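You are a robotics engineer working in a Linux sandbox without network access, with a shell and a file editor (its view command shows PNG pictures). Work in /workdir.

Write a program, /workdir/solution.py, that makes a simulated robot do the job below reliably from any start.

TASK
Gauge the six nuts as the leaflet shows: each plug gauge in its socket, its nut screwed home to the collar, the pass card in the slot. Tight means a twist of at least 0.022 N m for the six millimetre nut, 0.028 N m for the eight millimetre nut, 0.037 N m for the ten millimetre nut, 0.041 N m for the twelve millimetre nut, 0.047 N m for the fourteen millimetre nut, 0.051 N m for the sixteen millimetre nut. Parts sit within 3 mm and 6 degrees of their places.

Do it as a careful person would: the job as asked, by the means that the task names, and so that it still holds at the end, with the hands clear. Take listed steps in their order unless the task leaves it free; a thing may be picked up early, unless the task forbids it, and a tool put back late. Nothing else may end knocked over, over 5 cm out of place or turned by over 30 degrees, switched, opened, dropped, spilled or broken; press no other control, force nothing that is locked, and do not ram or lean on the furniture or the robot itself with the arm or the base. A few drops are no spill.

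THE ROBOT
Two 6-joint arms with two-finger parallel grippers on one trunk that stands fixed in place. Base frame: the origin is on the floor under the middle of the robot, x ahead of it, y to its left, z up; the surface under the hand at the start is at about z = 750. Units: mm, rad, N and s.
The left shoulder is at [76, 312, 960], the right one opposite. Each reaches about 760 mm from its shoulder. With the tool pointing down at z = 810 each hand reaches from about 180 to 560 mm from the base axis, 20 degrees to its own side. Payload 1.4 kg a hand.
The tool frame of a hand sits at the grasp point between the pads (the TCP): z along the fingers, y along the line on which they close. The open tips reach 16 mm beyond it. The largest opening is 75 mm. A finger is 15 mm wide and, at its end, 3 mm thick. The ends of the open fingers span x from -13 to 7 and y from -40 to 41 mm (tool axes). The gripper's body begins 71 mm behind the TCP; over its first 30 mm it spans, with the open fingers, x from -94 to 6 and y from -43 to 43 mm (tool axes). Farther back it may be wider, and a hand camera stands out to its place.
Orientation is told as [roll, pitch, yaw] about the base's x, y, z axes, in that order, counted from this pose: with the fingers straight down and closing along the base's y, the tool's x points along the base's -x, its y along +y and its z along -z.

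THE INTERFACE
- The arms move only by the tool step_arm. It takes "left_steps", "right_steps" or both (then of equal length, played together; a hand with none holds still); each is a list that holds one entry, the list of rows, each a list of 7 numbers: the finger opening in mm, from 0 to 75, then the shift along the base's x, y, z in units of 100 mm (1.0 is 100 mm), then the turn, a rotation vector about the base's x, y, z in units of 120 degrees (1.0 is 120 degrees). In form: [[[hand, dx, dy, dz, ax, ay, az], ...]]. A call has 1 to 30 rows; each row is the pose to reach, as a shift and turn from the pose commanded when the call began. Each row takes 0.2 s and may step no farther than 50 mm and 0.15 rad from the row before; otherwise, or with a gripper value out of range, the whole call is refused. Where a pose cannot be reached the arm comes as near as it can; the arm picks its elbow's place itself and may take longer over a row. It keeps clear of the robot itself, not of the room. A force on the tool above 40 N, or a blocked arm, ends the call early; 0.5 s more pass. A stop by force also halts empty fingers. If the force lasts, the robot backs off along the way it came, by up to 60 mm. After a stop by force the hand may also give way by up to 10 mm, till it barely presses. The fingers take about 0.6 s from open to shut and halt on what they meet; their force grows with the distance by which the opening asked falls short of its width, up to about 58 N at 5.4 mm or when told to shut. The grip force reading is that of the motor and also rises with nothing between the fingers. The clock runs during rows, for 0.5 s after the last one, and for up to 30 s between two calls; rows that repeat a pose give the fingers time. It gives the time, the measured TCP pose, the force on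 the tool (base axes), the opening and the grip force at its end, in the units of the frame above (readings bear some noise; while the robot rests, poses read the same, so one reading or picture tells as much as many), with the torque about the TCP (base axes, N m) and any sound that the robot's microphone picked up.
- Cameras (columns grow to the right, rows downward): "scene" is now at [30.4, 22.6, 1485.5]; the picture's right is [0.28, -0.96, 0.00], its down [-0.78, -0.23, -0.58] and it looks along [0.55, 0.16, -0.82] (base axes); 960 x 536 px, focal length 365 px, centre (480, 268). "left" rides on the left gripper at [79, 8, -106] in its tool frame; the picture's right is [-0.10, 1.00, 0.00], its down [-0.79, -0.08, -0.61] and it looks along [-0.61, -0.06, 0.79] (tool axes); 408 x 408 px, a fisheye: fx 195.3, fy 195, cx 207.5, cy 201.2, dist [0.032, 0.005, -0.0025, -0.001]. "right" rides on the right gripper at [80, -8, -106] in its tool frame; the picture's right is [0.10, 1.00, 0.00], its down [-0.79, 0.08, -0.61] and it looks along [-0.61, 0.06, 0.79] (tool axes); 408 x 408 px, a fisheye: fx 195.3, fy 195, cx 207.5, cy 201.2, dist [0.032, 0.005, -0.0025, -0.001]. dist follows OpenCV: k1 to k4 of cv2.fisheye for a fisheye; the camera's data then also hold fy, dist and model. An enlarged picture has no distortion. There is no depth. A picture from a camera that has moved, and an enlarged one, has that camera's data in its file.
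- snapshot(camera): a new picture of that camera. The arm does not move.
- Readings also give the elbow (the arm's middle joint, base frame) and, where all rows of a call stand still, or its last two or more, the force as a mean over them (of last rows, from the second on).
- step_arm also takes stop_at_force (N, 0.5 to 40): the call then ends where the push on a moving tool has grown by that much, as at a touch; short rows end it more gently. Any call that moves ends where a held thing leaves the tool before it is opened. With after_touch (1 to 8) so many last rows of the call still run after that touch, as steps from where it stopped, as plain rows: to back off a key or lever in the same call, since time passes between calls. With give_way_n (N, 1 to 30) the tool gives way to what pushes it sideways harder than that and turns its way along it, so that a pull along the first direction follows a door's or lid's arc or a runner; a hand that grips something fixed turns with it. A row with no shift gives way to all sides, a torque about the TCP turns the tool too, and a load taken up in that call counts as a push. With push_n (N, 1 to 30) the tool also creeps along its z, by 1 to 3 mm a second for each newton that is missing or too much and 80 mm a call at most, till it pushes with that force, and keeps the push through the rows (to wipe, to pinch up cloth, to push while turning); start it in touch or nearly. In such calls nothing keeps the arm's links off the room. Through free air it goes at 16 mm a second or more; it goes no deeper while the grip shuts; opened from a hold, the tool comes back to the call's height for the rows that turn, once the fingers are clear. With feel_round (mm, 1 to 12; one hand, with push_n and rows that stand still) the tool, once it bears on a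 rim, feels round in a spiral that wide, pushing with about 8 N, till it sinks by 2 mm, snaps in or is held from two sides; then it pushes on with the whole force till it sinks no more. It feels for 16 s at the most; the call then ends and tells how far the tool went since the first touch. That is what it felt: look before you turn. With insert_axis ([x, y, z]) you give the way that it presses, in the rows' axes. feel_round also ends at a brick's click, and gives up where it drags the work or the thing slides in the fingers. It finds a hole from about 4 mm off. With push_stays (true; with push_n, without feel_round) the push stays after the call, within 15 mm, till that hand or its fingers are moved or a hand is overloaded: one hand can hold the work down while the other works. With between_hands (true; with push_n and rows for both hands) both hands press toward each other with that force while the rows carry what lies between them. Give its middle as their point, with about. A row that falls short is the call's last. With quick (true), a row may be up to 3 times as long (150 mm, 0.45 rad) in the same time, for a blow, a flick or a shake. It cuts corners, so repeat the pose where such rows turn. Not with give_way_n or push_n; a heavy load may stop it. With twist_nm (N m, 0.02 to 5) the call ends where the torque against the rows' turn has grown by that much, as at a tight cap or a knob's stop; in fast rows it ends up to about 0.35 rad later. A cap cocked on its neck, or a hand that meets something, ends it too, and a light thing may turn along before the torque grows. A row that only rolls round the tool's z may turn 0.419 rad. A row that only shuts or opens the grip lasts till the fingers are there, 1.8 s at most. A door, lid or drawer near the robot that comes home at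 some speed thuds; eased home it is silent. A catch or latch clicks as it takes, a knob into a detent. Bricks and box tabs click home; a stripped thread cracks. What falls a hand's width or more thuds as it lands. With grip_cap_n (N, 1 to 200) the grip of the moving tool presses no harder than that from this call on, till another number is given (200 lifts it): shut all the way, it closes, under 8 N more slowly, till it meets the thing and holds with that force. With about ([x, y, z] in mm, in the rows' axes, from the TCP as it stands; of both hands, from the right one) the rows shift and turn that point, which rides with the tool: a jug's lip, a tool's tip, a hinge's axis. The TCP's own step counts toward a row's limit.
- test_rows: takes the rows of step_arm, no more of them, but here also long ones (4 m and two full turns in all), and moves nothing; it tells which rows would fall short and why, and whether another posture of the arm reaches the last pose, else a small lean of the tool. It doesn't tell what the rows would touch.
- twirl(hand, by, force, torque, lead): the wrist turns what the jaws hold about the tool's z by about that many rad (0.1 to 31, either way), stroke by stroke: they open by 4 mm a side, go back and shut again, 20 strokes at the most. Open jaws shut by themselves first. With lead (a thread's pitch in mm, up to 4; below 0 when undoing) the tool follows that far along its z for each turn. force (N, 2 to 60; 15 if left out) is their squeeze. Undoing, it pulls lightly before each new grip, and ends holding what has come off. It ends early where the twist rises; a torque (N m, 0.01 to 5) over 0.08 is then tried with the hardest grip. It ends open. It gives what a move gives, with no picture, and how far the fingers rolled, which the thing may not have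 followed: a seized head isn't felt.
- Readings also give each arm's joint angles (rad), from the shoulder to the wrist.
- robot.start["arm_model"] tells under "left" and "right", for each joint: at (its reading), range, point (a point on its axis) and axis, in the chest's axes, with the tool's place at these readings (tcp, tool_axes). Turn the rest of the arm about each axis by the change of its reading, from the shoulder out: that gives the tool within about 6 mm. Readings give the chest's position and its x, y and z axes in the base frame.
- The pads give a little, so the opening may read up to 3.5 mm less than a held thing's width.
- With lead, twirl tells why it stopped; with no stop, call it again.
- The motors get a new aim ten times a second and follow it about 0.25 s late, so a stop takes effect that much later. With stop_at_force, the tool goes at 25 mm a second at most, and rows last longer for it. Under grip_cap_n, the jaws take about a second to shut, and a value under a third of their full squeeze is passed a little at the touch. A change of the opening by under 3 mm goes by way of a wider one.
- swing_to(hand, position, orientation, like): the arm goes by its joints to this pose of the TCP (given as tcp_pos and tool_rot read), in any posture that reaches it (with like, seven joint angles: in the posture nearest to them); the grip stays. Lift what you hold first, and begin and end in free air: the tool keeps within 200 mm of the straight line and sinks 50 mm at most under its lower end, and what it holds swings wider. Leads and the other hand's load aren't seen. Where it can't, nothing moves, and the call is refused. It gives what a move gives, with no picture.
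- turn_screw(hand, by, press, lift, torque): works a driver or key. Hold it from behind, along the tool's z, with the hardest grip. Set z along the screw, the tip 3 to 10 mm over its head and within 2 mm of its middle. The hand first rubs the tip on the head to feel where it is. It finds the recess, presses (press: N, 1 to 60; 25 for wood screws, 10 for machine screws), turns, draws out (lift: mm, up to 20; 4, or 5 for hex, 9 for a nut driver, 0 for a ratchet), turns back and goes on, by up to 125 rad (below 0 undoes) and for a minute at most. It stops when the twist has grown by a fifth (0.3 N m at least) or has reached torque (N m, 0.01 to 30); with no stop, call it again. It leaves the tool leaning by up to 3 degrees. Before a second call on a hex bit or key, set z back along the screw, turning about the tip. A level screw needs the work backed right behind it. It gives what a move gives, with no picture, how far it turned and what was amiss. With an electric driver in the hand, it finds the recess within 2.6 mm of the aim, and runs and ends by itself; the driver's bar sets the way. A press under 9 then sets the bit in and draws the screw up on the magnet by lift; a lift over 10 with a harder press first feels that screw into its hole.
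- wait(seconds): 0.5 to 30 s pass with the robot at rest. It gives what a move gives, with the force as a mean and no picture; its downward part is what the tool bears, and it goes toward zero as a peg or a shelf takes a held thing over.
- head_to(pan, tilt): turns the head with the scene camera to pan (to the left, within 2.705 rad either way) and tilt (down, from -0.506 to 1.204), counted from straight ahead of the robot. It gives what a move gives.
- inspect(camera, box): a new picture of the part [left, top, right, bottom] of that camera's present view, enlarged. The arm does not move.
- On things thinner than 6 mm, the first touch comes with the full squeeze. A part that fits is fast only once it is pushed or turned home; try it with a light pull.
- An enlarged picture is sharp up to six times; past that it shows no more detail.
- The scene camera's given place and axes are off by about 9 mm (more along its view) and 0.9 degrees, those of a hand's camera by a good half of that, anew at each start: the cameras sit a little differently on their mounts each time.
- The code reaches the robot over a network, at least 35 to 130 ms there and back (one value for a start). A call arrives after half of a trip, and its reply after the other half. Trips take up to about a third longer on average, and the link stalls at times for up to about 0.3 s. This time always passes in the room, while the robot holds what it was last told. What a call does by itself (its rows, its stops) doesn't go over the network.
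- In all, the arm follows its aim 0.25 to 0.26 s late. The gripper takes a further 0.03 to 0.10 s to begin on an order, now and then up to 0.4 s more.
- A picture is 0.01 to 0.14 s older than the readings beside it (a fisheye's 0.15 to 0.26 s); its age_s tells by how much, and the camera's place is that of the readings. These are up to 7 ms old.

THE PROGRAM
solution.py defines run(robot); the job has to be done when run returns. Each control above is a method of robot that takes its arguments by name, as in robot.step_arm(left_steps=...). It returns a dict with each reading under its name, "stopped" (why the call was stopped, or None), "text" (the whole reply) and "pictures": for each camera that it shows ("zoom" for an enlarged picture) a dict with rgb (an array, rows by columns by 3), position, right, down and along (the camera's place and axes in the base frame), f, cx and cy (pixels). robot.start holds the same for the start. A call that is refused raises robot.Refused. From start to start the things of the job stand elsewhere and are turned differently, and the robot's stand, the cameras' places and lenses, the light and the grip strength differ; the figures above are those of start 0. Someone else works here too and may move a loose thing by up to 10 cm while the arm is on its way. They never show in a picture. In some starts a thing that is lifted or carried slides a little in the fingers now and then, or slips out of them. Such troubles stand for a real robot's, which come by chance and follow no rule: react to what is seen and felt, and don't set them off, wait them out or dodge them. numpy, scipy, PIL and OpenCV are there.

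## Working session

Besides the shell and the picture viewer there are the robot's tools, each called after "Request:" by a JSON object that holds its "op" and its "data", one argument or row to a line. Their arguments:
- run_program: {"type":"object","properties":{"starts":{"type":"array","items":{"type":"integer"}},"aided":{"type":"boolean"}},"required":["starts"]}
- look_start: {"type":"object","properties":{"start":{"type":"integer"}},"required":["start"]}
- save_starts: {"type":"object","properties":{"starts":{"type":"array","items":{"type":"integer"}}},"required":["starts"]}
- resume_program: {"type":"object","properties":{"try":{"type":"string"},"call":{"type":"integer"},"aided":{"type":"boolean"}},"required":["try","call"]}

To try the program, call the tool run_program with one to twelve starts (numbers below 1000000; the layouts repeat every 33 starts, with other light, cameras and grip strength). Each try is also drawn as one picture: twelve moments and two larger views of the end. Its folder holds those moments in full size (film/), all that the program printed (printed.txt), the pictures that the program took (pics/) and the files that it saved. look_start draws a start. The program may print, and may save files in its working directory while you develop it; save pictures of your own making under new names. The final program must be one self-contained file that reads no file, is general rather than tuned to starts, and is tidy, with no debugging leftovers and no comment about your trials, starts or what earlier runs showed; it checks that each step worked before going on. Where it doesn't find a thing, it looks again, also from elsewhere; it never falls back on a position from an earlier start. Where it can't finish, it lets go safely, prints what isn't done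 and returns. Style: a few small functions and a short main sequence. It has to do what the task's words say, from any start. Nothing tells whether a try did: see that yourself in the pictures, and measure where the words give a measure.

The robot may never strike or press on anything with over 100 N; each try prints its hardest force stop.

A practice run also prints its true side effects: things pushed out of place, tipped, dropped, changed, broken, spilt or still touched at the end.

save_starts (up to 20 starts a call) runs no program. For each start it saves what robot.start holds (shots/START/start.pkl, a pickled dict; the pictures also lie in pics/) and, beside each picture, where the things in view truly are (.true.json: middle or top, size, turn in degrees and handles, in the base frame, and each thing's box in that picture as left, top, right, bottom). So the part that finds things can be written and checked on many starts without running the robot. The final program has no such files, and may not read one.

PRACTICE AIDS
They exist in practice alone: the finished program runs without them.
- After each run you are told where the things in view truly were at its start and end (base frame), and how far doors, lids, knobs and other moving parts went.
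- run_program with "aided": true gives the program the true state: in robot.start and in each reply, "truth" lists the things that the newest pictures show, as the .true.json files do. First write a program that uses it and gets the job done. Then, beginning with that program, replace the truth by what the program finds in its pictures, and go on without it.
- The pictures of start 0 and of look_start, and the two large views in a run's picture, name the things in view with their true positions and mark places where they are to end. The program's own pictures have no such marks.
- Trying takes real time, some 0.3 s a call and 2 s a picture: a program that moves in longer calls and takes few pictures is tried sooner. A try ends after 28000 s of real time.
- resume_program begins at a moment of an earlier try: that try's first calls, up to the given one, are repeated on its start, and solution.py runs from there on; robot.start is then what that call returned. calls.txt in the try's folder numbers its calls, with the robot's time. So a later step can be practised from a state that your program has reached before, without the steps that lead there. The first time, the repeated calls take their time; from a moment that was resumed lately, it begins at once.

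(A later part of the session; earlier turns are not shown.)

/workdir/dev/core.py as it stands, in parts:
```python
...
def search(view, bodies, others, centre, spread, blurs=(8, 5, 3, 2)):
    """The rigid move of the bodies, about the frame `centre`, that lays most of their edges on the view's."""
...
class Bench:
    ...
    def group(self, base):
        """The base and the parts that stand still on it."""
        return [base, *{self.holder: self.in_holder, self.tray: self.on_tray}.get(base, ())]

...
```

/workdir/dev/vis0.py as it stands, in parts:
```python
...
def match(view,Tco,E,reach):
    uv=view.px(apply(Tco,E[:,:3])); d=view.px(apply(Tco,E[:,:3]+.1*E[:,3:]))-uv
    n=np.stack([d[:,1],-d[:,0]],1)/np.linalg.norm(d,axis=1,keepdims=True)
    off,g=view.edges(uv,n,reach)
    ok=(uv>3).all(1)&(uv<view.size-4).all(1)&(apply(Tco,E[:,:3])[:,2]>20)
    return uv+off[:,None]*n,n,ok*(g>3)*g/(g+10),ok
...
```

Request:
{"op": "run_program", "data": {
  "starts": [132,133,134,135,136,137,138,139,140,141,142,143],
  "aided": true
}}

```text
start 132: the program ran to its end; ended at 783 s after 702 calls; force stops 0; side effects: none; picture: runs/017_start132/film.png
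truly, at the start (base frame, mm): white plug gauge middle [509.0, 216.0, 793.0], turned -70.0 degrees; yellow plug gauge middle [406.0, 179.0, 794.0], turned -70.0 degrees; red plug gauge middle [458.0, 198.0, 795.0], turned -70.0 degrees; green plug gauge middle [490.0, 269.0, 795.0], turned -70.0 degrees; blue plug gauge middle [387.0, 232.0, 796.0], turned -70.0 degrees; purple plug gauge middle [438.0, 250.0, 796.0], turned -70.0 degrees; green pass card middle [347.0, 188.0, 787.0], turned -70.0 degrees; six millimetre nut middle [450.0, -294.0, 762.0], turned 41.0 degrees; eight millimetre nut middle [506.0, -230.0, 765.0], turned -105.0 degrees; ten millimetre nut middle [539.0, -240.0, 768.0], turned -87.0 degrees; twelve millimetre nut middle [429.0, -245.0, 771.0], turned -87.0 degrees; fourteen millimetre nut middle [494.0, -279.0, 774.0], turned -77.0 degrees; sixteen millimetre nut middle [541.0, -292.0, 777.0], turned -87.0 degrees; small open cardboard box middle [503.0, -543.0, 867.0], turned 90.0 degrees; first off tray middle [485.0, -269.0, 758.0], turned -87.0 degrees; wooden gauge holder middle [425.0, 215.0, 763.0], turned -70.0 degrees
truly, at the end (base frame, mm): white plug gauge middle [466.0, 90.0, 795.0], turned -91.0 degrees; yellow plug gauge middle [466.0, 35.0, 795.0], turned -90.0 degrees; red plug gauge middle [466.0, -20.0, 796.0], turned -90.0 degrees; green plug gauge middle [526.0, 90.0, 796.0], turned -92.0 degrees; blue plug gauge middle [526.0, 35.0, 797.0], turned -90.0 degrees; purple plug gauge middle [526.0, -20.0, 797.0], turned -90.0 degrees; green pass card middle [496.0, -72.0, 788.0], turned -90.0 degrees; six millimetre nut middle [466.0, 90.0, 840.0], turned 76.0 degrees; eight millimetre nut middle [466.0, 35.0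, 844.0], turned -43.0 degrees; ten millimetre nut middle [466.0, -20.0, 849.0], turned -121.0 degrees; twelve millimetre nut middle [526.0, 90.0, 853.0], turned -104.0 degrees; fourteen millimetre nut middle [526.0, 35.0, 857.0], turned -59.0 degrees; sixteen millimetre nut middle [526.0, -20.0, 860.0], turned -60.0 degrees; small open cardboard box middle [503.0, -543.0, 867.0], turned 90.0 degrees; first off tray middle [485.0, -269.0, 758.0], turned -87.0 degrees; wooden gauge holder middle [424.0, 215.0, 763.0], turned -70.0 degrees
calls 702 real 1153

start 133: the program ran to its end; ended at 847 s after 750 calls; force stops 0; side effects: none; picture: runs/017_start133/film.png
truly, at the start (base frame, mm): white plug gauge middle [471.0, 25.0, 793.0], turned -75.0 degrees; yellow plug gauge middle [365.0, -3.0, 794.0], turned -75.0 degrees; red plug gauge middle [418.0, 11.0, 795.0], turned -75.0 degrees; green plug gauge middle [457.0, 80.0, 795.0], turned -75.0 degrees; blue plug gauge middle [350.0, 51.0, 796.0], turned -75.0 degrees; purple plug gauge middle [404.0, 65.0, 796.0], turned -75.0 degrees; green pass card middle [307.0, 11.0, 787.0], turned -75.0 degrees; six millimetre nut middle [356.0, -481.0, 762.0], turned -135.0 degrees; eight millimetre nut middle [403.0, -368.0, 765.0], turned -177.0 degrees; ten millimetre nut middle [452.0, -361.0, 768.0], turned 85.0 degrees; twelve millimetre nut middle [342.0, -411.0, 771.0], turned -64.0 degrees; fourteen millimetre nut middle [414.0, -434.0, 774.0], turned -64.0 degrees; sixteen millimetre nut middle [460.0, -409.0, 777.0], turned 33.0 degrees; first off tray middle [403.0, -410.0, 758.0], turned -64.0 degrees; wooden gauge holder middle [387.0, 32.0, 763.0], turned -75.0 degrees
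truly, at the end (base frame, mm): white plug gauge middle [466.0, -60.0, 795.0], turned -90.0 degrees; yellow plug gauge middle [466.0, -115.0, 795.0], turned -90.0 degrees; red plug gauge middle [466.0, -170.0, 796.0], turned -90.0 degrees; green plug gauge middle [526.0, -60.0, 796.0], turned -90.0 degrees; blue plug gauge middle [526.0, -115.0, 797.0], turned -90.0 degrees; purple plug gauge middle [526.0, -170.0, 797.0], turned -90.0 degrees; green pass card middle [496.0, -222.0, 788.0], turned -90.0 degrees; six millimetre nut middle [466.0, -60.0, 840.0], turned -119.0 degrees; eight millimetre nut middle [466.0, -115.0, 844.0], turned -120.0 degrees; ten millimetre nut middle [466.0, -170.0, 849.0], turned 46.0 degrees; twelve millimetre nut middle [526.0, -60.0, 853.0], turned -60.0 degrees; fourteen millimetre nut middle [526.0, -115.0, 857.0], turned -75.0 degrees; sixteen millimetre nut middle [526.0, -170.0, 860.0], turned 46.0 degrees; first off tray middle [403.0, -410.0, 758.0], turned -64.0 degrees; small open cardboard box middle [503.0, -693.0, 867.0], turned 90.0 degrees
calls 750 real 1299

start 134: the program ran to its end; ended at 837 s after 766 calls; force stops 0; side effects: none; picture: runs/017_start134/film.png
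truly, at the start (base frame, mm): white plug gauge middle [561.0, 125.0, 793.0], turned -87.0 degrees; yellow plug gauge middle [451.0, 119.0, 794.0], turned -87.0 degrees; red plug gauge middle [506.0, 122.0, 795.0], turned -87.0 degrees; green plug gauge middle [558.0, 181.0, 795.0], turned -87.0 degrees; blue plug gauge middle [448.0, 175.0, 796.0], turned -87.0 degrees; purple plug gauge middle [503.0, 178.0, 796.0], turned -87.0 degrees; green pass card middle [398.0, 144.0, 787.0], turned -87.0 degrees; six millimetre nut middle [317.0, -388.0, 762.0], turned 162.0 degrees; eight millimetre nut middle [392.0, -322.0, 765.0], turned 109.0 degrees; ten millimetre nut middle [442.0, -298.0, 768.0], turned 38.0 degrees; twelve millimetre nut middle [323.0, -339.0, 771.0], turned 149.0 degrees; fourteen millimetre nut middle [352.0, -378.0, 774.0], turned -95.0 degrees; sixteen millimetre nut middle [434.0, -343.0, 777.0], turned -77.0 degrees; first off tray middle [374.0, -330.0, 758.0], turned -77.0 degrees; wooden gauge holder middle [480.0, 148.0, 763.0], turned -87.0 degrees; leaflet middle [717.0, -179.0, 883.0], turned -90.0 degrees
truly, at the end (base frame, mm): white plug gauge middle [466.0, -9.0, 795.0], turned -90.0 degrees; yellow plug gauge middle [466.0, -65.0, 795.0], turned -91.0 degrees; red plug gauge middle [466.0, -120.0, 796.0], turned -91.0 degrees; green plug gauge middle [526.0, -10.0, 796.0], turned -151.0 degrees; blue plug gauge middle [526.0, -65.0, 797.0], turned -90.0 degrees; purple plug gauge middle [526.0, -120.0, 797.0], turned -150.0 degrees; green pass card middle [496.0, -172.0, 788.0], turned -90.0 degrees; six millimetre nut middle [466.0, -9.0, 840.0], turned -119.0 degrees; eight millimetre nut middle [466.0, -65.0, 844.0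], turned 122.0 degrees; ten millimetre nut middle [466.0, -120.0, 849.0], turned 0.0 degrees; twelve millimetre nut middle [526.0, -10.0, 853.0], turned 180.0 degrees; fourteen millimetre nut middle [526.0, -65.0, 857.0], turned -60.0 degrees; sixteen millimetre nut middle [526.0, -120.0, 860.0], turned -60.0 degrees; first off tray middle [374.0, -330.0, 758.0], turned -77.0 degrees; small open cardboard box middle [503.0, -643.0, 867.0], turned 90.0 degrees
calls 766 real 1293

start 135: the program ran to its end; ended at 872 s after 739 calls; force stops 0; side effects: none; picture: runs/017_start135/film.png
truly, at the start (base frame, mm): white plug gauge middle [520.0, 124.0, 793.0], turned -77.0 degrees; yellow plug gauge middle [413.0, 99.0, 794.0], turned -77.0 degrees; red plug gauge middle [467.0, 111.0, 795.0], turned -77.0 degrees; green plug gauge middle [507.0, 179.0, 795.0], turned -77.0 degrees; blue plug gauge middle [400.0, 153.0, 796.0], turned -77.0 degrees; purple plug gauge middle [454.0, 166.0, 796.0], turned -77.0 degrees; green pass card middle [356.0, 114.0, 787.0], turned -77.0 degrees; six millimetre nut middle [318.0, -448.0, 762.0], turned -78.0 degrees; eight millimetre nut middle [361.0, -386.0, 765.0], turned -78.0 degrees; ten millimetre nut middle [432.0, -365.0, 768.0], turned -105.0 degrees; twelve millimetre nut middle [308.0, -397.0, 771.0], turned -78.0 degrees; fourteen millimetre nut middle [372.0, -437.0, 774.0], turned -78.0 degrees; sixteen millimetre nut middle [426.0, -425.0, 777.0], turned -78.0 degrees; first off tray middle [367.0, -411.0, 758.0], turned -78.0 degrees; leaflet middle [636.0, -216.0, 883.0], turned -91.0 degrees; wooden gauge holder middle [436.0, 133.0, 763.0], turned -77.0 degrees
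truly, at the end (base frame, mm): white plug gauge middle [416.0, -60.0, 795.0], turned -90.0 degrees; yellow plug gauge middle [416.0, -115.0, 795.0], turned -91.0 degrees; red plug gauge middle [416.0, -170.0, 796.0], turned -91.0 degrees; green plug gauge middle [476.0, -60.0, 796.0], turned -90.0 degrees; blue plug gauge middle [476.0, -115.0, 797.0], turned -90.0 degrees; purple plug gauge middle [476.0, -170.0, 797.0], turned -91.0 degrees; green pass card middle [446.0, -222.0, 788.0], turned -90.0 degrees; six millimetre nut middle [416.0, -60.0, 840.0], turned -59.0 degrees; eight millimetre nut middle [416.0, -115.0, 844.0], turned -61.0 degrees; ten millimetre nut middle [416.0, -170.0, 849.0], turned -120.0 degrees; twelve millimetre nut middle [476.0, -60.0, 853.0], turned -59.0 degrees; fourteen millimetre nut middle [476.0, -115.0, 857.0], turned -59.0 degrees; sixteen millimetre nut middle [476.0, -170.0, 860.0], turned -59.0 degrees; first off tray middle [367.0, -411.0, 758.0], turned -78.0 degrees; small open cardboard box middle [453.0, -693.0, 867.0], turned 90.0 degrees
calls 739 real 1246

start 136: the program ran to its end; ended at 818 s after 717 calls; force stops 0; side effects: none; picture: runs/017_start136/film.png
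truly, at the start (base frame, mm): white plug gauge middle [531.0, 137.0, 793.0], turned -91.0 degrees; yellow plug gauge middle [421.0, 139.0, 794.0], turned -91.0 degrees; red plug gauge middle [476.0, 138.0, 795.0], turned -91.0 degrees; green plug gauge middle [532.0, 193.0, 795.0], turned -91.0 degrees; blue plug gauge middle [422.0, 195.0, 796.0], turned -91.0 degrees; purple plug gauge middle [477.0, 194.0, 796.0], turned -91.0 degrees; green pass card middle [370.0, 168.0, 787.0], turned -91.0 degrees; six millimetre nut middle [311.0, -367.0, 762.0], turned -121.0 degrees; eight millimetre nut middle [396.0, -326.0, 765.0], turned -99.0 degrees; ten millimetre nut middle [450.0, -316.0, 768.0], turned -33.0 degrees; twelve millimetre nut middle [322.0, -333.0, 771.0], turned -13.0 degrees; fourteen millimetre nut middle [381.0, -364.0, 774.0], turned 6.0 degrees; sixteen millimetre nut middle [443.0, -385.0, 777.0], turned -99.0 degrees; first off tray middle [392.0, -351.0, 758.0], turned -99.0 degrees; wooden gauge holder middle [452.0, 166.0, 763.0], turned -91.0 degrees; leaflet middle [668.0, -125.0, 883.0], turned -96.0 degrees
truly, at the end (base frame, mm): white plug gauge middle [416.0, -10.0, 795.0], turned -91.0 degrees; yellow plug gauge middle [416.0, -65.0, 795.0], turned -90.0 degrees; red plug gauge middle [416.0, -120.0, 796.0], turned -90.0 degrees; green plug gauge middle [476.0, -10.0, 796.0], turned -150.0 degrees; blue plug gauge middle [476.0, -65.0, 797.0], turned -150.0 degrees; purple plug gauge middle [476.0, -120.0, 797.0], turned -151.0 degrees; green pass card middle [446.0, -172.0, 788.0], turned -90.0 degrees; six millimetre nut middle [311.0, -367.0, 762.0], turned -121.0 degrees; eight millimetre nut middle [416.0, -65.0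, 844.0], turned -119.0 degrees; ten millimetre nut middle [416.0, -120.0, 849.0], turned 61.0 degrees; twelve millimetre nut middle [476.0, -10.0, 853.0], turned 0.0 degrees; fourteen millimetre nut middle [476.0, -65.0, 857.0], turned 1.0 degrees; sixteen millimetre nut middle [476.0, -120.0, 860.0], turned -59.0 degrees; small open cardboard box middle [453.0, -643.0, 867.0], turned 90.0 degrees; first off tray middle [392.0, -351.0, 758.0], turned -99.0 degrees
493 Trying again: the right arm fell short (out of reach)
509 Trying again: the right arm fell short (out of reach)
525 Trying again: the right arm fell short (out of reach)
541 Trying again: the right arm fell short (out of reach)
calls 717 real 1178

start 137: the program ran to its end; ended at 873 s after 764 calls; force stops 0; side effects: none; picture: runs/017_start137/film.png
truly, at the start (base frame, mm): white plug gauge middle [547.0, 146.0, 793.0], turned -67.0 degrees; yellow plug gauge middle [445.0, 103.0, 794.0], turned -67.0 degrees; red plug gauge middle [496.0, 124.0, 795.0], turned -67.0 degrees; green plug gauge middle [525.0, 197.0, 795.0], turned -67.0 degrees; blue plug gauge middle [424.0, 155.0, 796.0], turned -67.0 degrees; purple plug gauge middle [474.0, 176.0, 796.0], turned -67.0 degrees; green pass card middle [387.0, 109.0, 787.0], turned -67.0 degrees; six millimetre nut middle [455.0, -305.0, 762.0], turned -100.0 degrees; eight millimetre nut middle [503.0, -270.0, 765.0], turned -98.0 degrees; ten millimetre nut middle [533.0, -267.0, 768.0], turned -9.0 degrees; twelve millimetre nut middle [450.0, -250.0, 771.0], turned 27.0 degrees; fourteen millimetre nut middle [509.0, -314.0, 774.0], turned -100.0 degrees; sixteen millimetre nut middle [564.0, -324.0, 777.0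], turned -100.0 degrees; small open cardboard box middle [553.0, -593.0, 867.0], turned 90.0 degrees; first off tray middle [514.0, -289.0, 758.0], turned -100.0 degrees; wooden gauge holder middle [462.0, 140.0, 763.0], turned -67.0 degrees
truly, at the end (base frame, mm): white plug gauge middle [516.0, 40.0, 795.0], turned -92.0 degrees; yellow plug gauge middle [516.0, -15.0, 795.0], turned -91.0 degrees; red plug gauge middle [516.0, -70.0, 796.0], turned -90.0 degrees; green plug gauge middle [576.0, 40.0, 796.0], turned -91.0 degrees; blue plug gauge middle [576.0, -15.0, 797.0], turned -90.0 degrees; purple plug gauge middle [576.0, -70.0, 797.0], turned -90.0 degrees; green pass card middle [546.0, -122.0, 788.0], turned -90.0 degrees; six millimetre nut middle [516.0, 40.0, 840.0], turned -119.0 degrees; eight millimetre nut middle [516.0, -15.0, 844.0], turned -120.0 degrees; ten millimetre nut middle [516.0, -70.0, 849.0], turned 1.0 degrees; twelve millimetre nut middle [576.0, 40.0, 853.0], turned 1.0 degrees; fourteen millimetre nut middle [576.0, -15.0, 857.0], turned -119.0 degrees; sixteen millimetre nut middle [576.0, -70.0, 860.0], turned -58.0 degrees; small open cardboard box middle [553.0, -593.0, 867.0], turned 90.0 degrees; first off tray middle [514.0, -289.0, 758.0], turned -100.0 degrees
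calls 764 real 1248

start 138: the program ran to its end; ended at 954 s after 793 calls; force stops 0; side effects: none; picture: runs/017_start138/film.png
truly, at the start (base frame, mm): white plug gauge middle [551.0, 44.0, 793.0], turned -101.0 degrees; yellow plug gauge middle [443.0, 65.0, 794.0], turned -101.0 degrees; red plug gauge middle [497.0, 54.0, 795.0], turned -101.0 degrees; green plug gauge middle [562.0, 99.0, 795.0], turned -101.0 degrees; blue plug gauge middle [454.0, 120.0, 796.0], turned -101.0 degrees; purple plug gauge middle [508.0, 109.0, 796.0], turned -101.0 degrees; green pass card middle [397.0, 102.0, 787.0], turned -101.0 degrees; six millimetre nut middle [438.0, -411.0, 762.0], turned 105.0 degrees; eight millimetre nut middle [518.0, -382.0, 765.0], turned -126.0 degrees; ten millimetre nut middle [563.0, -415.0, 768.0], turned -126.0 degrees; twelve millimetre nut middle [446.0, -359.0, 771.0], turned -61.0 degrees; fourteen millimetre nut middle [488.0, -424.0, 774.0], turned -126.0 degrees; sixteen millimetre nut middle [532.0, -457.0, 777.0], turned -126.0 degrees; first off tray middle [503.0, -403.0, 758.0], turned -126.0 degrees; small open cardboard box middle [553.0, -693.0, 867.0], turned 90.0 degrees; wooden gauge holder middle [478.0, 86.0, 763.0], turned -101.0 degrees
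truly, at the end (base frame, mm): white plug gauge middle [516.0, -60.0, 795.0], turned -90.0 degrees; yellow plug gauge middle [516.0, -115.0, 795.0], turned -90.0 degrees; red plug gauge middle [516.0, -170.0, 796.0], turned -91.0 degrees; green plug gauge middle [576.0, -60.0, 796.0], turned 150.0 degrees; blue plug gauge middle [576.0, -115.0, 797.0], turned -88.0 degrees; purple plug gauge middle [576.0, -170.0, 797.0], turned -90.0 degrees; green pass card middle [546.0, -222.0, 788.0], turned -90.0 degrees; six millimetre nut middle [516.0, -60.0, 840.0], turned 61.0 degrees; eight millimetre nut middle [516.0, -115.0, 844.0], turned -135.0 degrees; ten millimetre nut middle [516.0, -170.0, 849.0], turned -135.0 degrees; twelve millimetre nut middle [576.0, -60.0, 853.0], turned -60.0 degrees; fourteen millimetre nut middle [576.0, -115.0, 857.0], turned -135.0 degrees; sixteen millimetre nut middle [535.0, -457.0, 777.0], turned -132.0 degrees; first off tray middle [503.0, -403.0, 758.0], turned -126.0 degrees; small open cardboard box middle [553.0, -693.0, 867.0], turned 90.0 degrees
563 Trying again: the right arm fell short (stopped in row 10 (right hand): the held thing left the tool; the commanded pose is now the measured one)
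571 Trying again: the M16 nut was not found
574 Trying again: the M16 nut was not found
577 Trying again: the M16 nut was not found
calls 793 real 1553

start 139: the program ran to its end; ended at 743 s after 611 calls; force stops 0; side effects: none; picture: runs/017_start139/film.png
truly, at the start (base frame, mm): white plug gauge middle [479.0, 129.0, 793.0], turned -87.0 degrees; yellow plug gauge middle [369.0, 123.0, 794.0], turned -87.0 degrees; red plug gauge middle [424.0, 126.0, 795.0], turned -87.0 degrees; green plug gauge middle [476.0, 185.0, 795.0], turned -87.0 degrees; blue plug gauge middle [366.0, 179.0, 796.0], turned -87.0 degrees; purple plug gauge middle [421.0, 182.0, 796.0], turned -87.0 degrees; green pass card middle [315.0, 148.0, 787.0], turned -87.0 degrees; six millimetre nut middle [375.0, -290.0, 762.0], turned 27.0 degrees; eight millimetre nut middle [479.0, -262.0, 765.0], turned -92.0 degrees; ten millimetre nut middle [511.0, -256.0, 768.0], turned -95.0 degrees; twelve millimetre nut middle [415.0, -233.0, 771.0], turned -69.0 degrees; fourteen millimetre nut middle [412.0, -291.0, 774.0], turned -94.0 degrees; sixteen millimetre nut middle [506.0, -308.0, 777.0], turned -95.0 degrees; small open cardboard box middle [503.0, -593.0, 867.0], turned 90.0 degrees; first off tray middle [454.0, -278.0, 758.0], turned -95.0 degrees; wooden gauge holder middle [397.0, 153.0, 763.0], turned -87.0 degrees
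truly, at the end (base frame, mm): white plug gauge middle [466.0, 40.0, 795.0], turned -91.0 degrees; yellow plug gauge middle [466.0, -15.0, 795.0], turned -90.0 degrees; red plug gauge middle [466.0, -70.0, 796.0], turned -91.0 degrees; green plug gauge middle [526.0, 40.0, 796.0], turned -150.0 degrees; blue plug gauge middle [526.0, -15.0, 797.0], turned -91.0 degrees; purple plug gauge middle [421.0, 182.0, 796.0], turned -87.0 degrees; green pass card middle [496.0, -122.0, 788.0], turned -90.0 degrees; six millimetre nut middle [466.0, 40.0, 840.0], turned 15.0 degrees; eight millimetre nut middle [466.0, -15.0, 844.0], turned -119.0 degrees; ten millimetre nut middle [507.0, -256.0, 768.0], turned -105.0 degrees; twelve millimetre nut middle [421.0, -234.0, 771.0], turned -71.0 degrees; fourteen millimetre nut middle [526.0, -15.0, 857.0], turned -119.0 degrees; sixteen millimetre nut middle [506.0, -308.0, 777.0], turned -95.0 degrees; small open cardboard box middle [503.0, -593.0, 867.0], turned 90.0 degrees; first off tray middle [454.0, -278.0, 758.0], turned -95.0 degrees; wooden gauge holder middle [397.0, 152.0, 763.0], turned -87.0 degrees
30 Trying again: the holder is not where it was
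44 Trying again: the holder is not where it was
57 Trying again: the holder is not where it was
70 Trying again: the holder is not where it was
343 Trying again: the left arm fell short (stopped in row 8 (left hand): the held thing left the tool; the commanded pose is now the measured one)
352 Trying again: the M12 nut was not found
355 Trying again: the M12 nut was not found
358 Trying again: the M12 nut was not found
541 Trying again: the right arm fell short (stopped in row 10 (right hand): the held thing left the tool; the commanded pose is now the measured one)
548 Trying again: the M10 nut was not found
551 Trying again: the M10 nut was not found
554 Trying again: the M10 nut was not found
calls 611 real 1061

start 140: the program ran to its end; ended at 876 s after 748 calls; force stops 0; side effects: none; picture: runs/017_start140/film.png
truly, at the start (base frame, mm): white plug gauge middle [541.0, 129.0, 793.0], turned -74.0 degrees; yellow plug gauge middle [436.0, 98.0, 794.0], turned -74.0 degrees; red plug gauge middle [488.0, 114.0, 795.0], turned -74.0 degrees; green plug gauge middle [526.0, 183.0, 795.0], turned -74.0 degrees; blue plug gauge middle [420.0, 152.0, 796.0], turned -74.0 degrees; purple plug gauge middle [473.0, 168.0, 796.0], turned -74.0 degrees; green pass card middle [378.0, 111.0, 787.0], turned -74.0 degrees; six millimetre nut middle [424.0, -338.0, 762.0], turned -22.0 degrees; eight millimetre nut middle [463.0, -311.0, 765.0], turned -179.0 degrees; ten millimetre nut middle [528.0, -312.0, 768.0], turned -81.0 degrees; twelve millimetre nut middle [431.0, -309.0, 771.0], turned -99.0 degrees; fourteen millimetre nut middle [422.0, -374.0, 774.0], turned -102.0 degrees; sixteen millimetre nut middle [545.0, -379.0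, 777.0], turned -134.0 degrees; first off tray middle [481.0, -343.0, 758.0], turned -99.0 degrees; wooden gauge holder middle [457.0, 134.0, 763.0], turned -74.0 degrees; leaflet middle [711.0, -165.0, 883.0], turned -91.0 degrees
truly, at the end (base frame, mm): white plug gauge middle [516.0, -10.0, 795.0], turned -91.0 degrees; yellow plug gauge middle [516.0, -65.0, 795.0], turned -90.0 degrees; red plug gauge middle [516.0, -120.0, 796.0], turned -90.0 degrees; green plug gauge middle [576.0, -10.0, 796.0], turned -91.0 degrees; blue plug gauge middle [576.0, -65.0, 797.0], turned -90.0 degrees; purple plug gauge middle [576.0, -120.0, 797.0], turned -91.0 degrees; green pass card middle [546.0, -172.0, 788.0], turned -90.0 degrees; six millimetre nut middle [516.0, -10.0, 840.0], turned 0.0 degrees; eight millimetre nut middle [516.0, -65.0, 844.0], turned -179.0 degrees; ten millimetre nut middle [516.0, -120.0, 849.0], turned 1.0 degrees; twelve millimetre nut middle [576.0, -10.0, 853.0], turned -119.0 degrees; fourteen millimetre nut middle [576.0, -65.0, 857.0], turned 2.0 degrees; sixteen millimetre nut middle [576.0, -120.0, 860.0], turned -119.0 degrees; first off tray middle [481.0, -343.0, 758.0], turned -99.0 degrees; small open cardboard box middle [553.0, -643.0, 867.0], turned 90.0 degrees
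calls 748 real 1336

start 141: the program ran to its end; ended at 915 s after 801 calls; force stops 0; side effects: none; picture: runs/017_start141/film.png
truly, at the start (base frame, mm): white plug gauge middle [594.0, 161.0, 793.0], turned -120.0 degrees; yellow plug gauge middle [499.0, 216.0, 794.0], turned -120.0 degrees; red plug gauge middle [547.0, 188.0, 795.0], turned -120.0 degrees; green plug gauge middle [622.0, 209.0, 795.0], turned -120.0 degrees; blue plug gauge middle [527.0, 265.0, 796.0], turned -120.0 degrees; purple plug gauge middle [575.0, 237.0, 796.0], turned -120.0 degrees; green pass card middle [468.0, 267.0, 787.0], turned -120.0 degrees; six millimetre nut middle [420.0, -235.0, 762.0], turned -100.0 degrees; eight millimetre nut middle [483.0, -193.0, 765.0], turned -100.0 degrees; ten millimetre nut middle [537.0, -203.0, 768.0], turned -100.0 degrees; twelve millimetre nut middle [416.0, -181.0, 771.0], turned 129.0 degrees; fourteen millimetre nut middle [474.0, -244.0, 774.0], turned -100.0 degrees; sixteen millimetre nut middle [544.0, -249.0, 777.0], turned 18.0 degrees; small open cardboard box middle [553.0, -543.0, 867.0], turned 90.0 degrees; first off tray middle [478.0, -219.0, 758.0], turned -100.0 degrees; wooden gauge holder middle [539.0, 225.0, 763.0], turned -120.0 degrees
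truly, at the end (base frame, mm): white plug gauge middle [516.0, 90.0, 795.0], turned -150.0 degrees; yellow plug gauge middle [516.0, 35.0, 795.0], turned -150.0 degrees; red plug gauge middle [516.0, -20.0, 796.0], turned -150.0 degrees; green plug gauge middle [576.0, 90.0, 796.0], turned -151.0 degrees; blue plug gauge middle [576.0, 35.0, 797.0], turned -151.0 degrees; purple plug gauge middle [576.0, -20.0, 797.0], turned -151.0 degrees; green pass card middle [546.0, -72.0, 788.0], turned -90.0 degrees; six millimetre nut middle [516.0, 90.0, 840.0], turned -108.0 degrees; eight millimetre nut middle [516.0, 35.0, 844.0], turned -120.0 degrees; ten millimetre nut middle [516.0, -20.0, 849.0], turned -120.0 degrees; twelve millimetre nut middle [576.0, 90.0, 853.0], turned 120.0 degrees; fourteen millimetre nut middle [576.0, 35.0, 857.0], turned -60.0 degrees; sixteen millimetre nut middle [576.0, -20.0, 860.0], turned 0.0 degrees; small open cardboard box middle [553.0, -543.0, 867.0], turned 90.0 degrees; first off tray middle [478.0, -219.0, 758.0], turned -100.0 degrees
628 Trying again: the M8 nut is not where it was
calls 801 real 1341

start 142: the program ran to its end; ended at 786 s after 726 calls; force stops 0; side effects: none; picture: runs/017_start142/film.png
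truly, at the start (base frame, mm): white plug gauge middle [513.0, 31.0, 793.0], turned -104.0 degrees; yellow plug gauge middle [406.0, 58.0, 794.0], turned -104.0 degrees; red plug gauge middle [460.0, 44.0, 795.0], turned -104.0 degrees; green plug gauge middle [527.0, 85.0, 795.0], turned -104.0 degrees; blue plug gauge middle [420.0, 112.0, 796.0], turned -104.0 degrees; purple plug gauge middle [474.0, 99.0, 796.0], turned -104.0 degrees; green pass card middle [363.0, 98.0, 787.0], turned -104.0 degrees; six millimetre nut middle [540.0, -434.0, 762.0], turned 54.0 degrees; eight millimetre nut middle [561.0, -353.0, 765.0], turned 166.0 degrees; ten millimetre nut middle [589.0, -368.0, 768.0], turned -100.0 degrees; twelve millimetre nut middle [486.0, -365.0, 771.0], turned -86.0 degrees; fourteen millimetre nut middle [530.0, -395.0, 774.0], turned 72.0 degrees; sixteen millimetre nut middle [579.0, -419.0, 777.0], turned -100.0 degrees; small open cardboard box middle [553.0, -693.0, 867.0], turned 90.0 degrees; first off tray middle [530.0, -383.0, 758.0], turned -100.0 degrees; wooden gauge holder middle [442.0, 78.0, 763.0], turned -104.0 degrees
truly, at the end (base frame, mm): white plug gauge middle [516.0, -60.0, 795.0], turned -90.0 degrees; yellow plug gauge middle [516.0, -115.0, 795.0], turned -151.0 degrees; red plug gauge middle [516.0, -170.0, 796.0], turned -90.0 degrees; green plug gauge middle [576.0, -60.0, 796.0], turned -151.0 degrees; blue plug gauge middle [576.0, -115.0, 797.0], turned -151.0 degrees; purple plug gauge middle [576.0, -170.0, 797.0], turned -90.0 degrees; green pass card middle [546.0, -222.0, 788.0], turned -90.0 degrees; six millimetre nut middle [516.0, -60.0, 840.0], turned 121.0 degrees; eight millimetre nut middle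 [516.0, -115.0, 844.0], turned 180.0 degrees; ten millimetre nut middle [516.0, -170.0, 849.0], turned -134.0 degrees; twelve millimetre nut middle [576.0, -60.0, 853.0], turned -59.0 degrees; fourteen millimetre nut middle [576.0, -115.0, 857.0], turned 46.0 degrees; sixteen millimetre nut middle [576.0, -170.0, 860.0], turned -74.0 degrees; first off tray middle [530.0, -384.0, 758.0], turned -100.0 degrees; small open cardboard box middle [553.0, -693.0, 867.0], turned 90.0 degrees
calls 726 real 1186

start 143: the program ran to its end; ended at 889 s after 741 calls; force stops 0; side effects: none; picture: runs/017_start143/film.png
truly, at the start (base frame, mm): white plug gauge middle [495.0, 130.0, 793.0], turned -101.0 degrees; yellow plug gauge middle [387.0, 151.0, 794.0], turned -101.0 degrees; red plug gauge middle [441.0, 140.0, 795.0], turned -101.0 degrees; green plug gauge middle [506.0, 185.0, 795.0], turned -101.0 degrees; blue plug gauge middle [398.0, 206.0, 796.0], turned -101.0 degrees; purple plug gauge middle [452.0, 195.0, 796.0], turned -101.0 degrees; green pass card middle [341.0, 188.0, 787.0], turned -101.0 degrees; eight millimetre nut middle [460.0, -338.0, 765.0], turned 116.0 degrees; ten millimetre nut middle [514.0, -317.0, 768.0], turned -55.0 degrees; twelve millimetre nut middle [427.0, -390.0, 771.0], turned 128.0 degrees; fourteen millimetre nut middle [499.0, -391.0, 774.0], turned -55.0 degrees; sixteen millimetre nut middle [544.0, -359.0, 777.0], turned -55.0 degrees; small open cardboard box middle [503.0, -643.0, 867.0], turned 90.0 degrees; first off tray middle [484.0, -369.0, 758.0], turned -55.0 degrees; wooden gauge holder middle [422.0, 172.0, 763.0], turned -101.0 degrees
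truly, at the end (base frame, mm): white plug gauge middle [466.0, -10.0, 795.0], turned -90.0 degrees; yellow plug gauge middle [466.0, -65.0, 795.0], turned -90.0 degrees; red plug gauge middle [466.0, -120.0, 796.0], turned -90.0 degrees; green plug gauge middle [526.0, -10.0, 796.0], turned -91.0 degrees; blue plug gauge middle [526.0, -65.0, 797.0], turned -151.0 degrees; purple plug gauge middle [526.0, -120.0, 797.0], turned -151.0 degrees; green pass card middle [496.0, -172.0, 788.0], turned -90.0 degrees; six millimetre nut middle [466.0, -10.0, 840.0], turned 61.0 degrees; eight millimetre nut middle [466.0, -65.0, 844.0], turned -179.0 degrees; ten millimetre nut middle [466.0, -120.0, 849.0], turned -59.0 degrees; twelve millimetre nut middle [526.0, -10.0, 853.0], turned 121.0 degrees; fourteen millimetre nut middle [526.0, -65.0, 857.0], turned -59.0 degrees; sixteen millimetre nut middle [526.0, -120.0, 860.0], turned -59.0 degrees; small open cardboard box middle [503.0, -643.0, 867.0], turned 90.0 degrees; first off tray middle [484.0, -369.0, 758.0], turned -55.0 degrees; wooden gauge holder middle [422.0, 172.0, 763.0], turned -101.0 degrees
calls 741 real 1280
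```

```bash
cd /workdir; sed -n '/PLAN M16 nut/,/not found/p' runs/017_start138/dbg.txt | grep -v '^[0-9]*        ' | cut -c1-250 | head -20; echo;  sed -n '/PLAN M12 nut/,/not found/p' runs/017_start139/dbg.txt | grep -v '^[0-9]*        '| cut -c1-250 | head -20; echo; sed -n '/PLAN M10 nut/,/not found/p' runs/017_start139/dbg.txt | grep -v '^[0-9]*        '| cut -c1-250 | head -20; echo; head -12 runs/017_start139/dbg.txt | cut -c1-200
```

```text
546 PLAN M16 nut right lean 24 merit 14 t 652.4
550   sight r tray [-0.3 -1.0 -1.2 -0.0 0.3 0.0] q0.96
550     refit M16 nut q0.84 [0.2 -0.4 0.0 0.0 0.0 -1.0] at [529.8 -458.0 777.0] true [532.0, -457.0, 777.0] yaw -126.0 tilt 0
552   settle 2 [-0.4 1.0 0.7 0.0 -0.4 0.0] trim [1.4 6.0 1.1 -1.7 1.4 -2.0]
555   sight r tray [0.6 -0.6 -0.2 -0.0 0.0 0.1] q0.99
555     refit M16 nut q0.85 [-0.0 0.2 0.0 0.0 0.0 1.0] at [529.8 -457.8 777.0] true [532.0, -457.0, 777.0] yaw -126.0 tilt 0
557   settle 1 [-0.8 -0.2 -0.7 -0.2 0.1 0.1] trim [1.5 4.1 7.7 -5.7 4.6 5.1]
558   grip (0, 25) gap 23.8 [-1.3 0.8 -1.2 0.2 0.4 0.3]
562   rise 15 [-1.6 0.9 -1.6 0.2 0.4 -0.2] gap 23.8
563   TEXT stopped in row 10 (right hand): the held thing left the tool; the commanded pose is now the measured one ['stopped in row 10 (right hand): the held thing left the tool; the commanded pose is now the measured one']
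563 Trying again: the right arm fell short (stopped in row 10 (right hand): the held thing left the tool; the commanded pose is now the measured one)
563 TROUBLE None
565   grip (10.0,) gap 9.9 [-0.4 -0.1 -0.0 0.0 -0.0 -0.0]
566   rise 0 [0.0 -0.1 -0.0 0.0 -0.0 -0.0] gap 9.9
571 Trying again: the M16 nut was not found

323 PLAN M12 nut left lean 44 merit 12 t 408.6
327   sight l tray [-0.5 -0.2 -1.5 0.3 0.3 -0.2] q0.94
327     refit M12 nut q0.87 [0.3 0.2 0.0 0.0 0.0 0.8] at [411.2 -225.3 771.0] true [415.0, -233.0, 771.0] yaw -69.0 tilt 0
329   settle 2 [0.5 0.2 1.4 -0.1 -0.2 0.1] trim [-1.1 11.1 -12.8 5.1 4.3 3.5]
332   sight l tray [0.3 -0.3 0.5 0.1 -0.0 0.1] q1.00
332     refit M12 nut q0.88 [-0.2 -0.1 0.0 0.0 0.0 -0.5] at [411.0 -225.1 771.0] true [415.0, -233.0, 771.0] yaw -69.0 tilt 0
339   settle 6 [-0.3 -0.1 -0.9 0.2 0.1 -0.0] trim [0.2 -2.5 -3.7 2.5 -4.8 -1.5]
340   grip (0, 25) gap 18.7 [-0.4 -0.3 1.0 -0.1 0.0 -0.1]
342   rise 15 [-1.2 1.1 -1.5 0.6 0.4 -0.1] gap 18.7
343   TEXT stopped in row 8 (left hand): the held thing left the tool; the commanded pose is now the measured one ['stopped in row 8 (left hand): the held thing left the tool; the commanded pose is now the measured one']
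343 Trying again: the left arm fell short (stopped in row 8 (left hand): the held thing left the tool; the commanded pose is now the measured one)
343 TROUBLE None
345   grip (10.0,) gap 10.0 [0.0 0.1 -1.5 0.1 0.0 -0.0]
347   rise 0 [-0.2 0.1 0.6 -0.1 -0.0 -0.1] gap 10.0
352 Trying again: the M12 nut was not found

524 PLAN M10 nut right lean 24 merit 13 t 634.4
528   sight r tray [-0.2 1.2 -0.7 0.1 0.1 0.1] q1.00
528     refit M10 nut q0.82 [0.1 0.1 0.0 0.0 0.0 0.4] at [506.6 -248.1 768.0] true [511.0, -256.0, 768.0] yaw -95.0 tilt 0
530   settle 2 [-0.3 0.4 0.8 -0.0 -0.1 -0.1] trim [0.0 8.9 -7.0 9.7 0.7 -0.8]
534   sight r tray [0.7 -0.3 0.5 0.0 -0.1 0.0] q0.99
534     refit M10 nut q0.83 [-0.1 0.1 0.0 0.0 0.0 0.4] at [506.6 -248.0 768.0] true [511.0, -256.0, 768.0] yaw -95.0 tilt 0
536   settle 1 [0.6 0.4 0.6 -0.1 0.0 -0.1] trim [-0.3 10.5 -5.5 5.4 3.2 2.1]
537   grip (0, 25) gap 16.7 [-1.2 -0.1 -2.5 -0.0 0.2 0.2]
540   rise 15 [-1.3 -0.1 -1.6 -0.1 0.3 0.1] gap 16.7
541   TEXT stopped in row 10 (right hand): the held thing left the tool; the commanded pose is now the measured one ['stopped in row 10 (right hand): the held thing left the tool; the commanded pose is now the measured one']
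541 Trying again: the right arm fell short (stopped in row 10 (right hand): the held thing left the tool; the commanded pose is now the measured one)
541 TROUBLE None
543   grip (10.0,) gap 10.0 [0.1 -0.2 -0.1 -0.0 -0.0 -0.1]
544   rise 0 [0.0 0.0 0.0 0.0 -0.0 -0.0] gap 10.0
548 Trying again: the M10 nut was not found

18   sight l fixture [9.6 -0.5 -2.4 -0.7 -0.7 -0.1] q0.88
23   sight r fixture [4.1 4.8 2.0 1.9 1.5 -2.5] q0.94
24 PLAN M16 gauge right lean 36 merit 12 t 43.8
30   sight FAILED the holder is not where it was
30 Trying again: the holder is not where it was
30 TROUBLE None
30        white plug gauge [479.0, 129.0, 793.0] -87.0 0
30        yellow plug gauge [369.0, 123.0, 794.0] -87.0 0
30        red plug gauge [424.0, 126.0, 795.0] -87.0 0
30        green plug gauge [476.0, 185.0, 795.0] -87.0 0
30        blue plug gauge [366.0, 179.0, 796.0] -87.0 0
30        purple plug gauge [421.0, 182.0, 796.0] -87.0 0
```

```bash
cd /workdir; sed -n '/PLAN M6 nut/,/Trying/p' runs/017_start136/dbg.txt | grep -v '^[0-9]*        ' | cut -c1-350 | head -12; echo; sed -n '/PLAN M8 nut/,/PLAN M10/p' runs/017_start141/dbg.txt | grep -v '^[0-9]*        ' | cut -c1-250 | head -22; echo; python3 - <<'E'
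import glob,re,numpy as np
for f in sorted(glob.glob('runs/017_*/dbg.txt')):
    L=open(f).read().split('\n'); state=0; out=[]; nlow=0; catches=[]
    for l in L:
        m=re.match(r'\d+ PLAN (.*) (left|right) lean (\S+)',l)
        if m: name=m.group(1); state=0
        if ' grip (0' in l and state==0: state=1
        m=re.search(r'refit (.*) q(\S+) \[(.*?)\] at',l)
        if m and state==1 and m.group(1)==name:
            v=np.array(m.group(3).split(),float)
            if abs(v[:3]).max()>2.2 or abs(v[3:]).max()>2.5 or float(m.group(2))<.7: out.append(l[:150])
        if ' grip (' in l and ' grip (0' not in l and state==1: state=2
        m=re.search(r'lower \d+ \[(.*?)\]',l)
        if m and 'nut' not in name and float(m.group(1).split()[2])>3: out.append(name+' '+l[:80])
        if 'IS_CAUGHT 0' in l: out.append(name+' '+l)
        m=re.search(r'settle 7 \[(.*?)\]',l)
        if m and abs(np.array(m.group(1).split(),float)).max()>1.8: out.append(name+' '+l[:120])
    print(f[9:17],*out,sep='\n   ')
E
```

```text
488 PLAN M6 nut right lean 36 merit 9 t 538.5
492   sight r tray [0.1 0.4 0.3 -0.0 0.3 0.0] q1.00
492     refit M6 nut q0.70 [0.2 0.0 0.0 0.0 0.0 -0.3] at [315.8 -363.6 762.0] true [311.0, -367.0, 762.0] yaw -121.0 tilt 0
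493   TEXT None ["right hand out of reach, approached as far as the arm can: row 6 (row 6: the arm would meet the robot's body; short by 4.0 mm and 0.0 rad)"]
493 Trying again: the right arm fell short (out of reach)
504 PLAN M6 nut right lean 36 merit 9 t 559.6
508   sight r tray [-0.5 -0.0 -0.1 -0.0 0.1 -0.0] q1.00
508     refit M6 nut q0.76 [0.0 -0.0 0.0 0.0 0.0 -0.8] at [315.7 -363.7 762.0] true [311.0, -367.0, 762.0] yaw -121.0 tilt 0
509   TEXT None ["right hand out of reach, approached as far as the arm can: row 6 (row 6: the arm would meet the robot's body; short by 5.0 mm and 0.0 rad)"]
509 Trying again: the right arm fell short (out of reach)
520 PLAN M6 nut right lean 36 merit 9 t 583.3
524   sight r tray [0.1 0.1 -0.0 0.0 0.0 -0.0] q0.99

619 PLAN M8 nut right lean 36 merit 11 t 697.7
623   sight r tray [1.4 2.1 -3.5 0.3 0.0 0.2] q0.98
623     refit M8 nut q0.69 [-0.2 0.0 0.0 0.0 0.0 0.6] at [478.7 -207.5 765.0] true [483.0, -193.0, 765.0] yaw -100.0 tilt 0
625   settle 2 [-0.2 1.0 0.9 0.1 -0.1 -0.2] trim [0.1 -0.3 1.5 -0.3 3.0 -0.7]
628   sight r tray [0.0 -0.4 -0.0 -0.1 -0.1 0.0] q0.96
628     refit M8 nut q0.38 [-0.1 -0.2 0.0 0.0 0.0 0.3] at [478.7 -207.8 765.0] true [485.0, -254.0, 765.0] yaw -104.0 tilt 0
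628 Trying again: the M8 nut is not where it was
628 TROUBLE None
630   grip (33.0,) gap 33.0 [-0.1 -0.0 0.2 0.0 -0.0 -0.0]
635   rise 40 [0.2 0.1 -1.0 -0.0 0.0 -0.0] gap 33.0
641 PLAN M8 nut right lean 36 merit 11 t 723.7
646   sight r tray [-0.5 1.4 -0.5 -0.1 0.2 -0.1] q0.98
646     refit M8 nut q0.62 [-0.0 -0.1 0.0 0.0 0.0 0.8] at [481.1 -268.4 765.0] true [485.0, -254.0, 765.0] yaw -104.0 tilt 0
648   settle 2 [-0.3 1.2 0.7 0.2 -0.1 0.3] trim [1.1 0.1 5.2 -9.4 4.9 -0.1]
651   sight r tray [0.5 -1.5 0.1 0.0 -0.1 0.1] q0.97
651     refit M8 nut q0.81 [-0.2 0.2 0.0 0.0 0.0 2.0] at [480.8 -268.2 765.0] true [485.0, -254.0, 765.0] yaw -104.0 tilt 0
653   settle 1 [0.3 0.6 0.2 -0.0 0.0 0.1] trim [1.6 2.4 -2.9 1.2 4.0 -0.4]
654   grip (0, 25) gap 12.4 [1.2 0.3 0.0 0.1 -0.1 -0.0]
656   rise 15 [-0.7 0.2 -1.6 0.0 0.7 0.0] gap 12.3
660     refit M8 nut q0.92 [0.4 0.1 1.1 0.2 0.1 -0.1] at [515.3 22.3 913.3] true [520.0, 37.0, 913.0] yaw -61.0 tilt 0
660   sight r fixture [-0.7 -1.1 1.7 0.1 0.1 -0.1] q0.91
662   settle 2 [-0.4 -0.5 -1.6 -0.0 -0.1 -0.1] trim [-0.3 -2.4 9.7 -7.8 1.4 -0.4]

start132
start133
   427     refit M14 nut q0.97 [1.3 0.1 -2.4 -0.1 -1.3 -0.0] at [512.4 -120.8 914.0] true [529.0, -117.0, 915.0] yaw -16.0 tilt 2
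   M16 nut 500   settle 7 [0.9 0.3 2.6 0.1 -0.3 0.1] trim [0.9 -12.8 7.1 -15.1 6.0 -1.1]
   574     refit M6 nut q0.88 [0.3 -0.9 0.6 -0.3 2.8 -0.1] at [451.1 -64.9 843.8] true [469.0, -60.0, 844.0] yaw -120.0 tilt 2
start134
   M6 gauge 320   settle 7 [0.2 -0.6 2.0 -0.2 0.1 0.1] trim [-3.2 -2.5 4.3 -9.6 0.4 3.7]
   557     refit M6 nut q0.99 [2.6 -0.7 0.2 -0.5 1.0 0.1] at [470.8 -9.2 908.4] true [468.0, -10.0, 909.0] yaw -60.0 tilt 1
   M6 nut 568   settle 7 [-1.2 -0.7 -2.8 -0.2 0.1 -0.1] trim [1.0 1.2 -5.8 2.6 0.8 1.7]
start135
   215     refit M10 gauge q0.97 [3.3 0.2 -0.9 -0.5 -0.3 0.0] at [417.1 -161.2 933.8] true [419.0, -169.0, 935.0] yaw -89.0 tilt 0
   518     refit M16 nut q0.88 [1.4 0.2 -0.3 -0.1 2.8 -0.1] at [474.2 -164.0 863.1] true [476.0, -171.0, 864.0] yaw -59.0 tilt 1
start136
   453     refit M16 nut q0.97 [1.4 -0.8 -3.3 0.2 -1.7 -0.2] at [480.8 -118.2 918.4] true [477.0, -123.0, 919.0] yaw -1.0 tilt 3
   596     refit M8 nut q0.91 [-1.1 2.5 0.7 0.3 1.0 0.1] at [419.6 -61.2 849.2] true [417.0, -65.0, 849.0] yaw -119.0 tilt 1
start137
   53     refit M16 gauge q0.94 [1.6 0.3 -2.7 0.1 -0.5 0.2] at [581.4 -79.2 833.2] true [575.0, -70.0, 834.0] yaw -89.0 tilt 0
   652     refit M10 nut q0.97 [1.0 0.7 -2.6 0.0 0.2 0.1] at [521.9 -79.7 912.3] true [517.0, -70.0, 913.0] yaw 59.0 tilt 1
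   pass card 705   settle 7 [0.3 0.8 1.9 0.0 -0.0 -0.1] trim [0.5 6.4 6.1 -10.3 -2.6 6.3]
   714     refit pass card q0.94 [2.9 0.8 -5.4 0.1 -0.5 0.1] at [556.3 -125.5 926.3] true [551.0, -118.0, 928.0] yaw -89.0 tilt 10
   pass card 732   lower 11 [0.4 0.5 21.3 0.2 -0.3 -0.1] lag [1.0 -0.4 -17.0]
start138
   52     refit M16 gauge q0.96 [0.2 0.1 -2.8 0.1 -0.2 -0.1] at [570.5 -169.1 832.1] true [575.0, -170.0, 832.0] yaw -90.0 tilt 1
   M12 gauge 151   settle 7 [-1.9 -0.3 -5.5 -0.3 0.5 0.2] trim [3.2 -8.5 15.9 -12.0 -2.8 -2.5]
   M6 gauge 312   settle 7 [1.5 -0.3 4.5 -0.1 -0.2 0.2] trim [2.9 0.4 4.9 -5.2 -7.3 -2.3]
   374     refit M12 nut q0.84 [-7.5 -0.1 4.2 -0.0 4.9 -0.0] at [568.9 -68.2 921.2] true [578.0, -62.0, 918.0] yaw -1.0 tilt 1
   379     refit M12 nut q0.65 [8.6 0.4 -4.7 0.0 1.9 0.1] at [573.2 -52.5 859.2] true [579.0, -52.0, 861.0] yaw 0.0 tilt 5
   M12 nut 386   settle 7 [0.9 0.1 3.0 -0.1 -0.1 0.1] trim [3.7 -2.6 -4.5 -5.6 3.4 -1.9]
   M12 nut 402   IS_CAUGHT 0.0
   M12 nut 428   IS_CAUGHT 0.0
   M14 nut 509   IS_CAUGHT 0.0
start139
start140
   M8 gauge 269   settle 7 [-1.9 -0.6 -1.5 -0.1 0.4 0.3] trim [2.6 -7.2 -7.6 3.4 -1.6 1.9]
   M12 nut 381   settle 7 [-0.6 -0.0 -2.0 -0.1 0.2 0.0] trim [-2.5 -28.0 24.0 -27.0 9.3 -2.0]
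start141
   M16 gauge 42   settle 7 [-1.3 -0.5 -2.4 -0.1 0.0 -0.2] trim [-2.2 -5.6 -1.3 2.5 1.9 1.3]
   M14 gauge 112   settle 7 [-1.3 -0.2 -2.3 0.0 0.3 -0.2] trim [-2.1 -22.1 21.3 -25.3 0.8 -3.3]
   439     refit M14 nut q0.83 [3.3 0.2 -0.2 -0.0 -0.6 0.1] at [572.1 17.9 915.5] true [575.0, 30.0, 916.0] yaw -1.0 tilt 1
   465     refit M14 nut q0.88 [-2.4 -0.6 0.7 0.1 0.1 0.1] at [572.8 21.3 860.5] true [576.0, 35.0, 860.0] yaw -60.0 tilt 0
   550     refit M6 nut q0.83 [2.6 0.8 0.0 0.1 -0.1 0.1] at [516.8 77.5 904.5] true [520.0, 89.0, 905.0] yaw -50.0 tilt 0
   M6 nut 577   IS_CAUGHT 0.0
start142
   156     refit M12 gauge q0.94 [4.2 0.0 -1.1 0.0 0.4 -0.1] at [570.3 -61.4 932.1] true [575.0, -58.0, 934.0] yaw -151.0 tilt 1
   550     refit M6 nut q0.80 [3.2 0.5 -1.3 -0.2 3.3 0.2] at [511.4 -65.7 841.6] true [517.0, -61.0, 843.0] yaw 120.0 tilt 1
start143
   M16 gauge 45   settle 7 [0.4 0.7 3.5 -0.0 -0.1 0.2] trim [1.2 -3.5 7.3 -11.2 3.3 2.9]
   M16 nut 497   settle 7 [-1.1 -0.3 -2.8 -0.0 0.1 -0.0] trim [-1.2 -7.8 -11.7 0.0 8.9 2.7]
   pass card 714   settle 7 [-2.5 -0.1 -2.3 0.0 0.6 -0.0] trim [2.0 -5.4 -6.8 1.2 1.7 -2.7]
```

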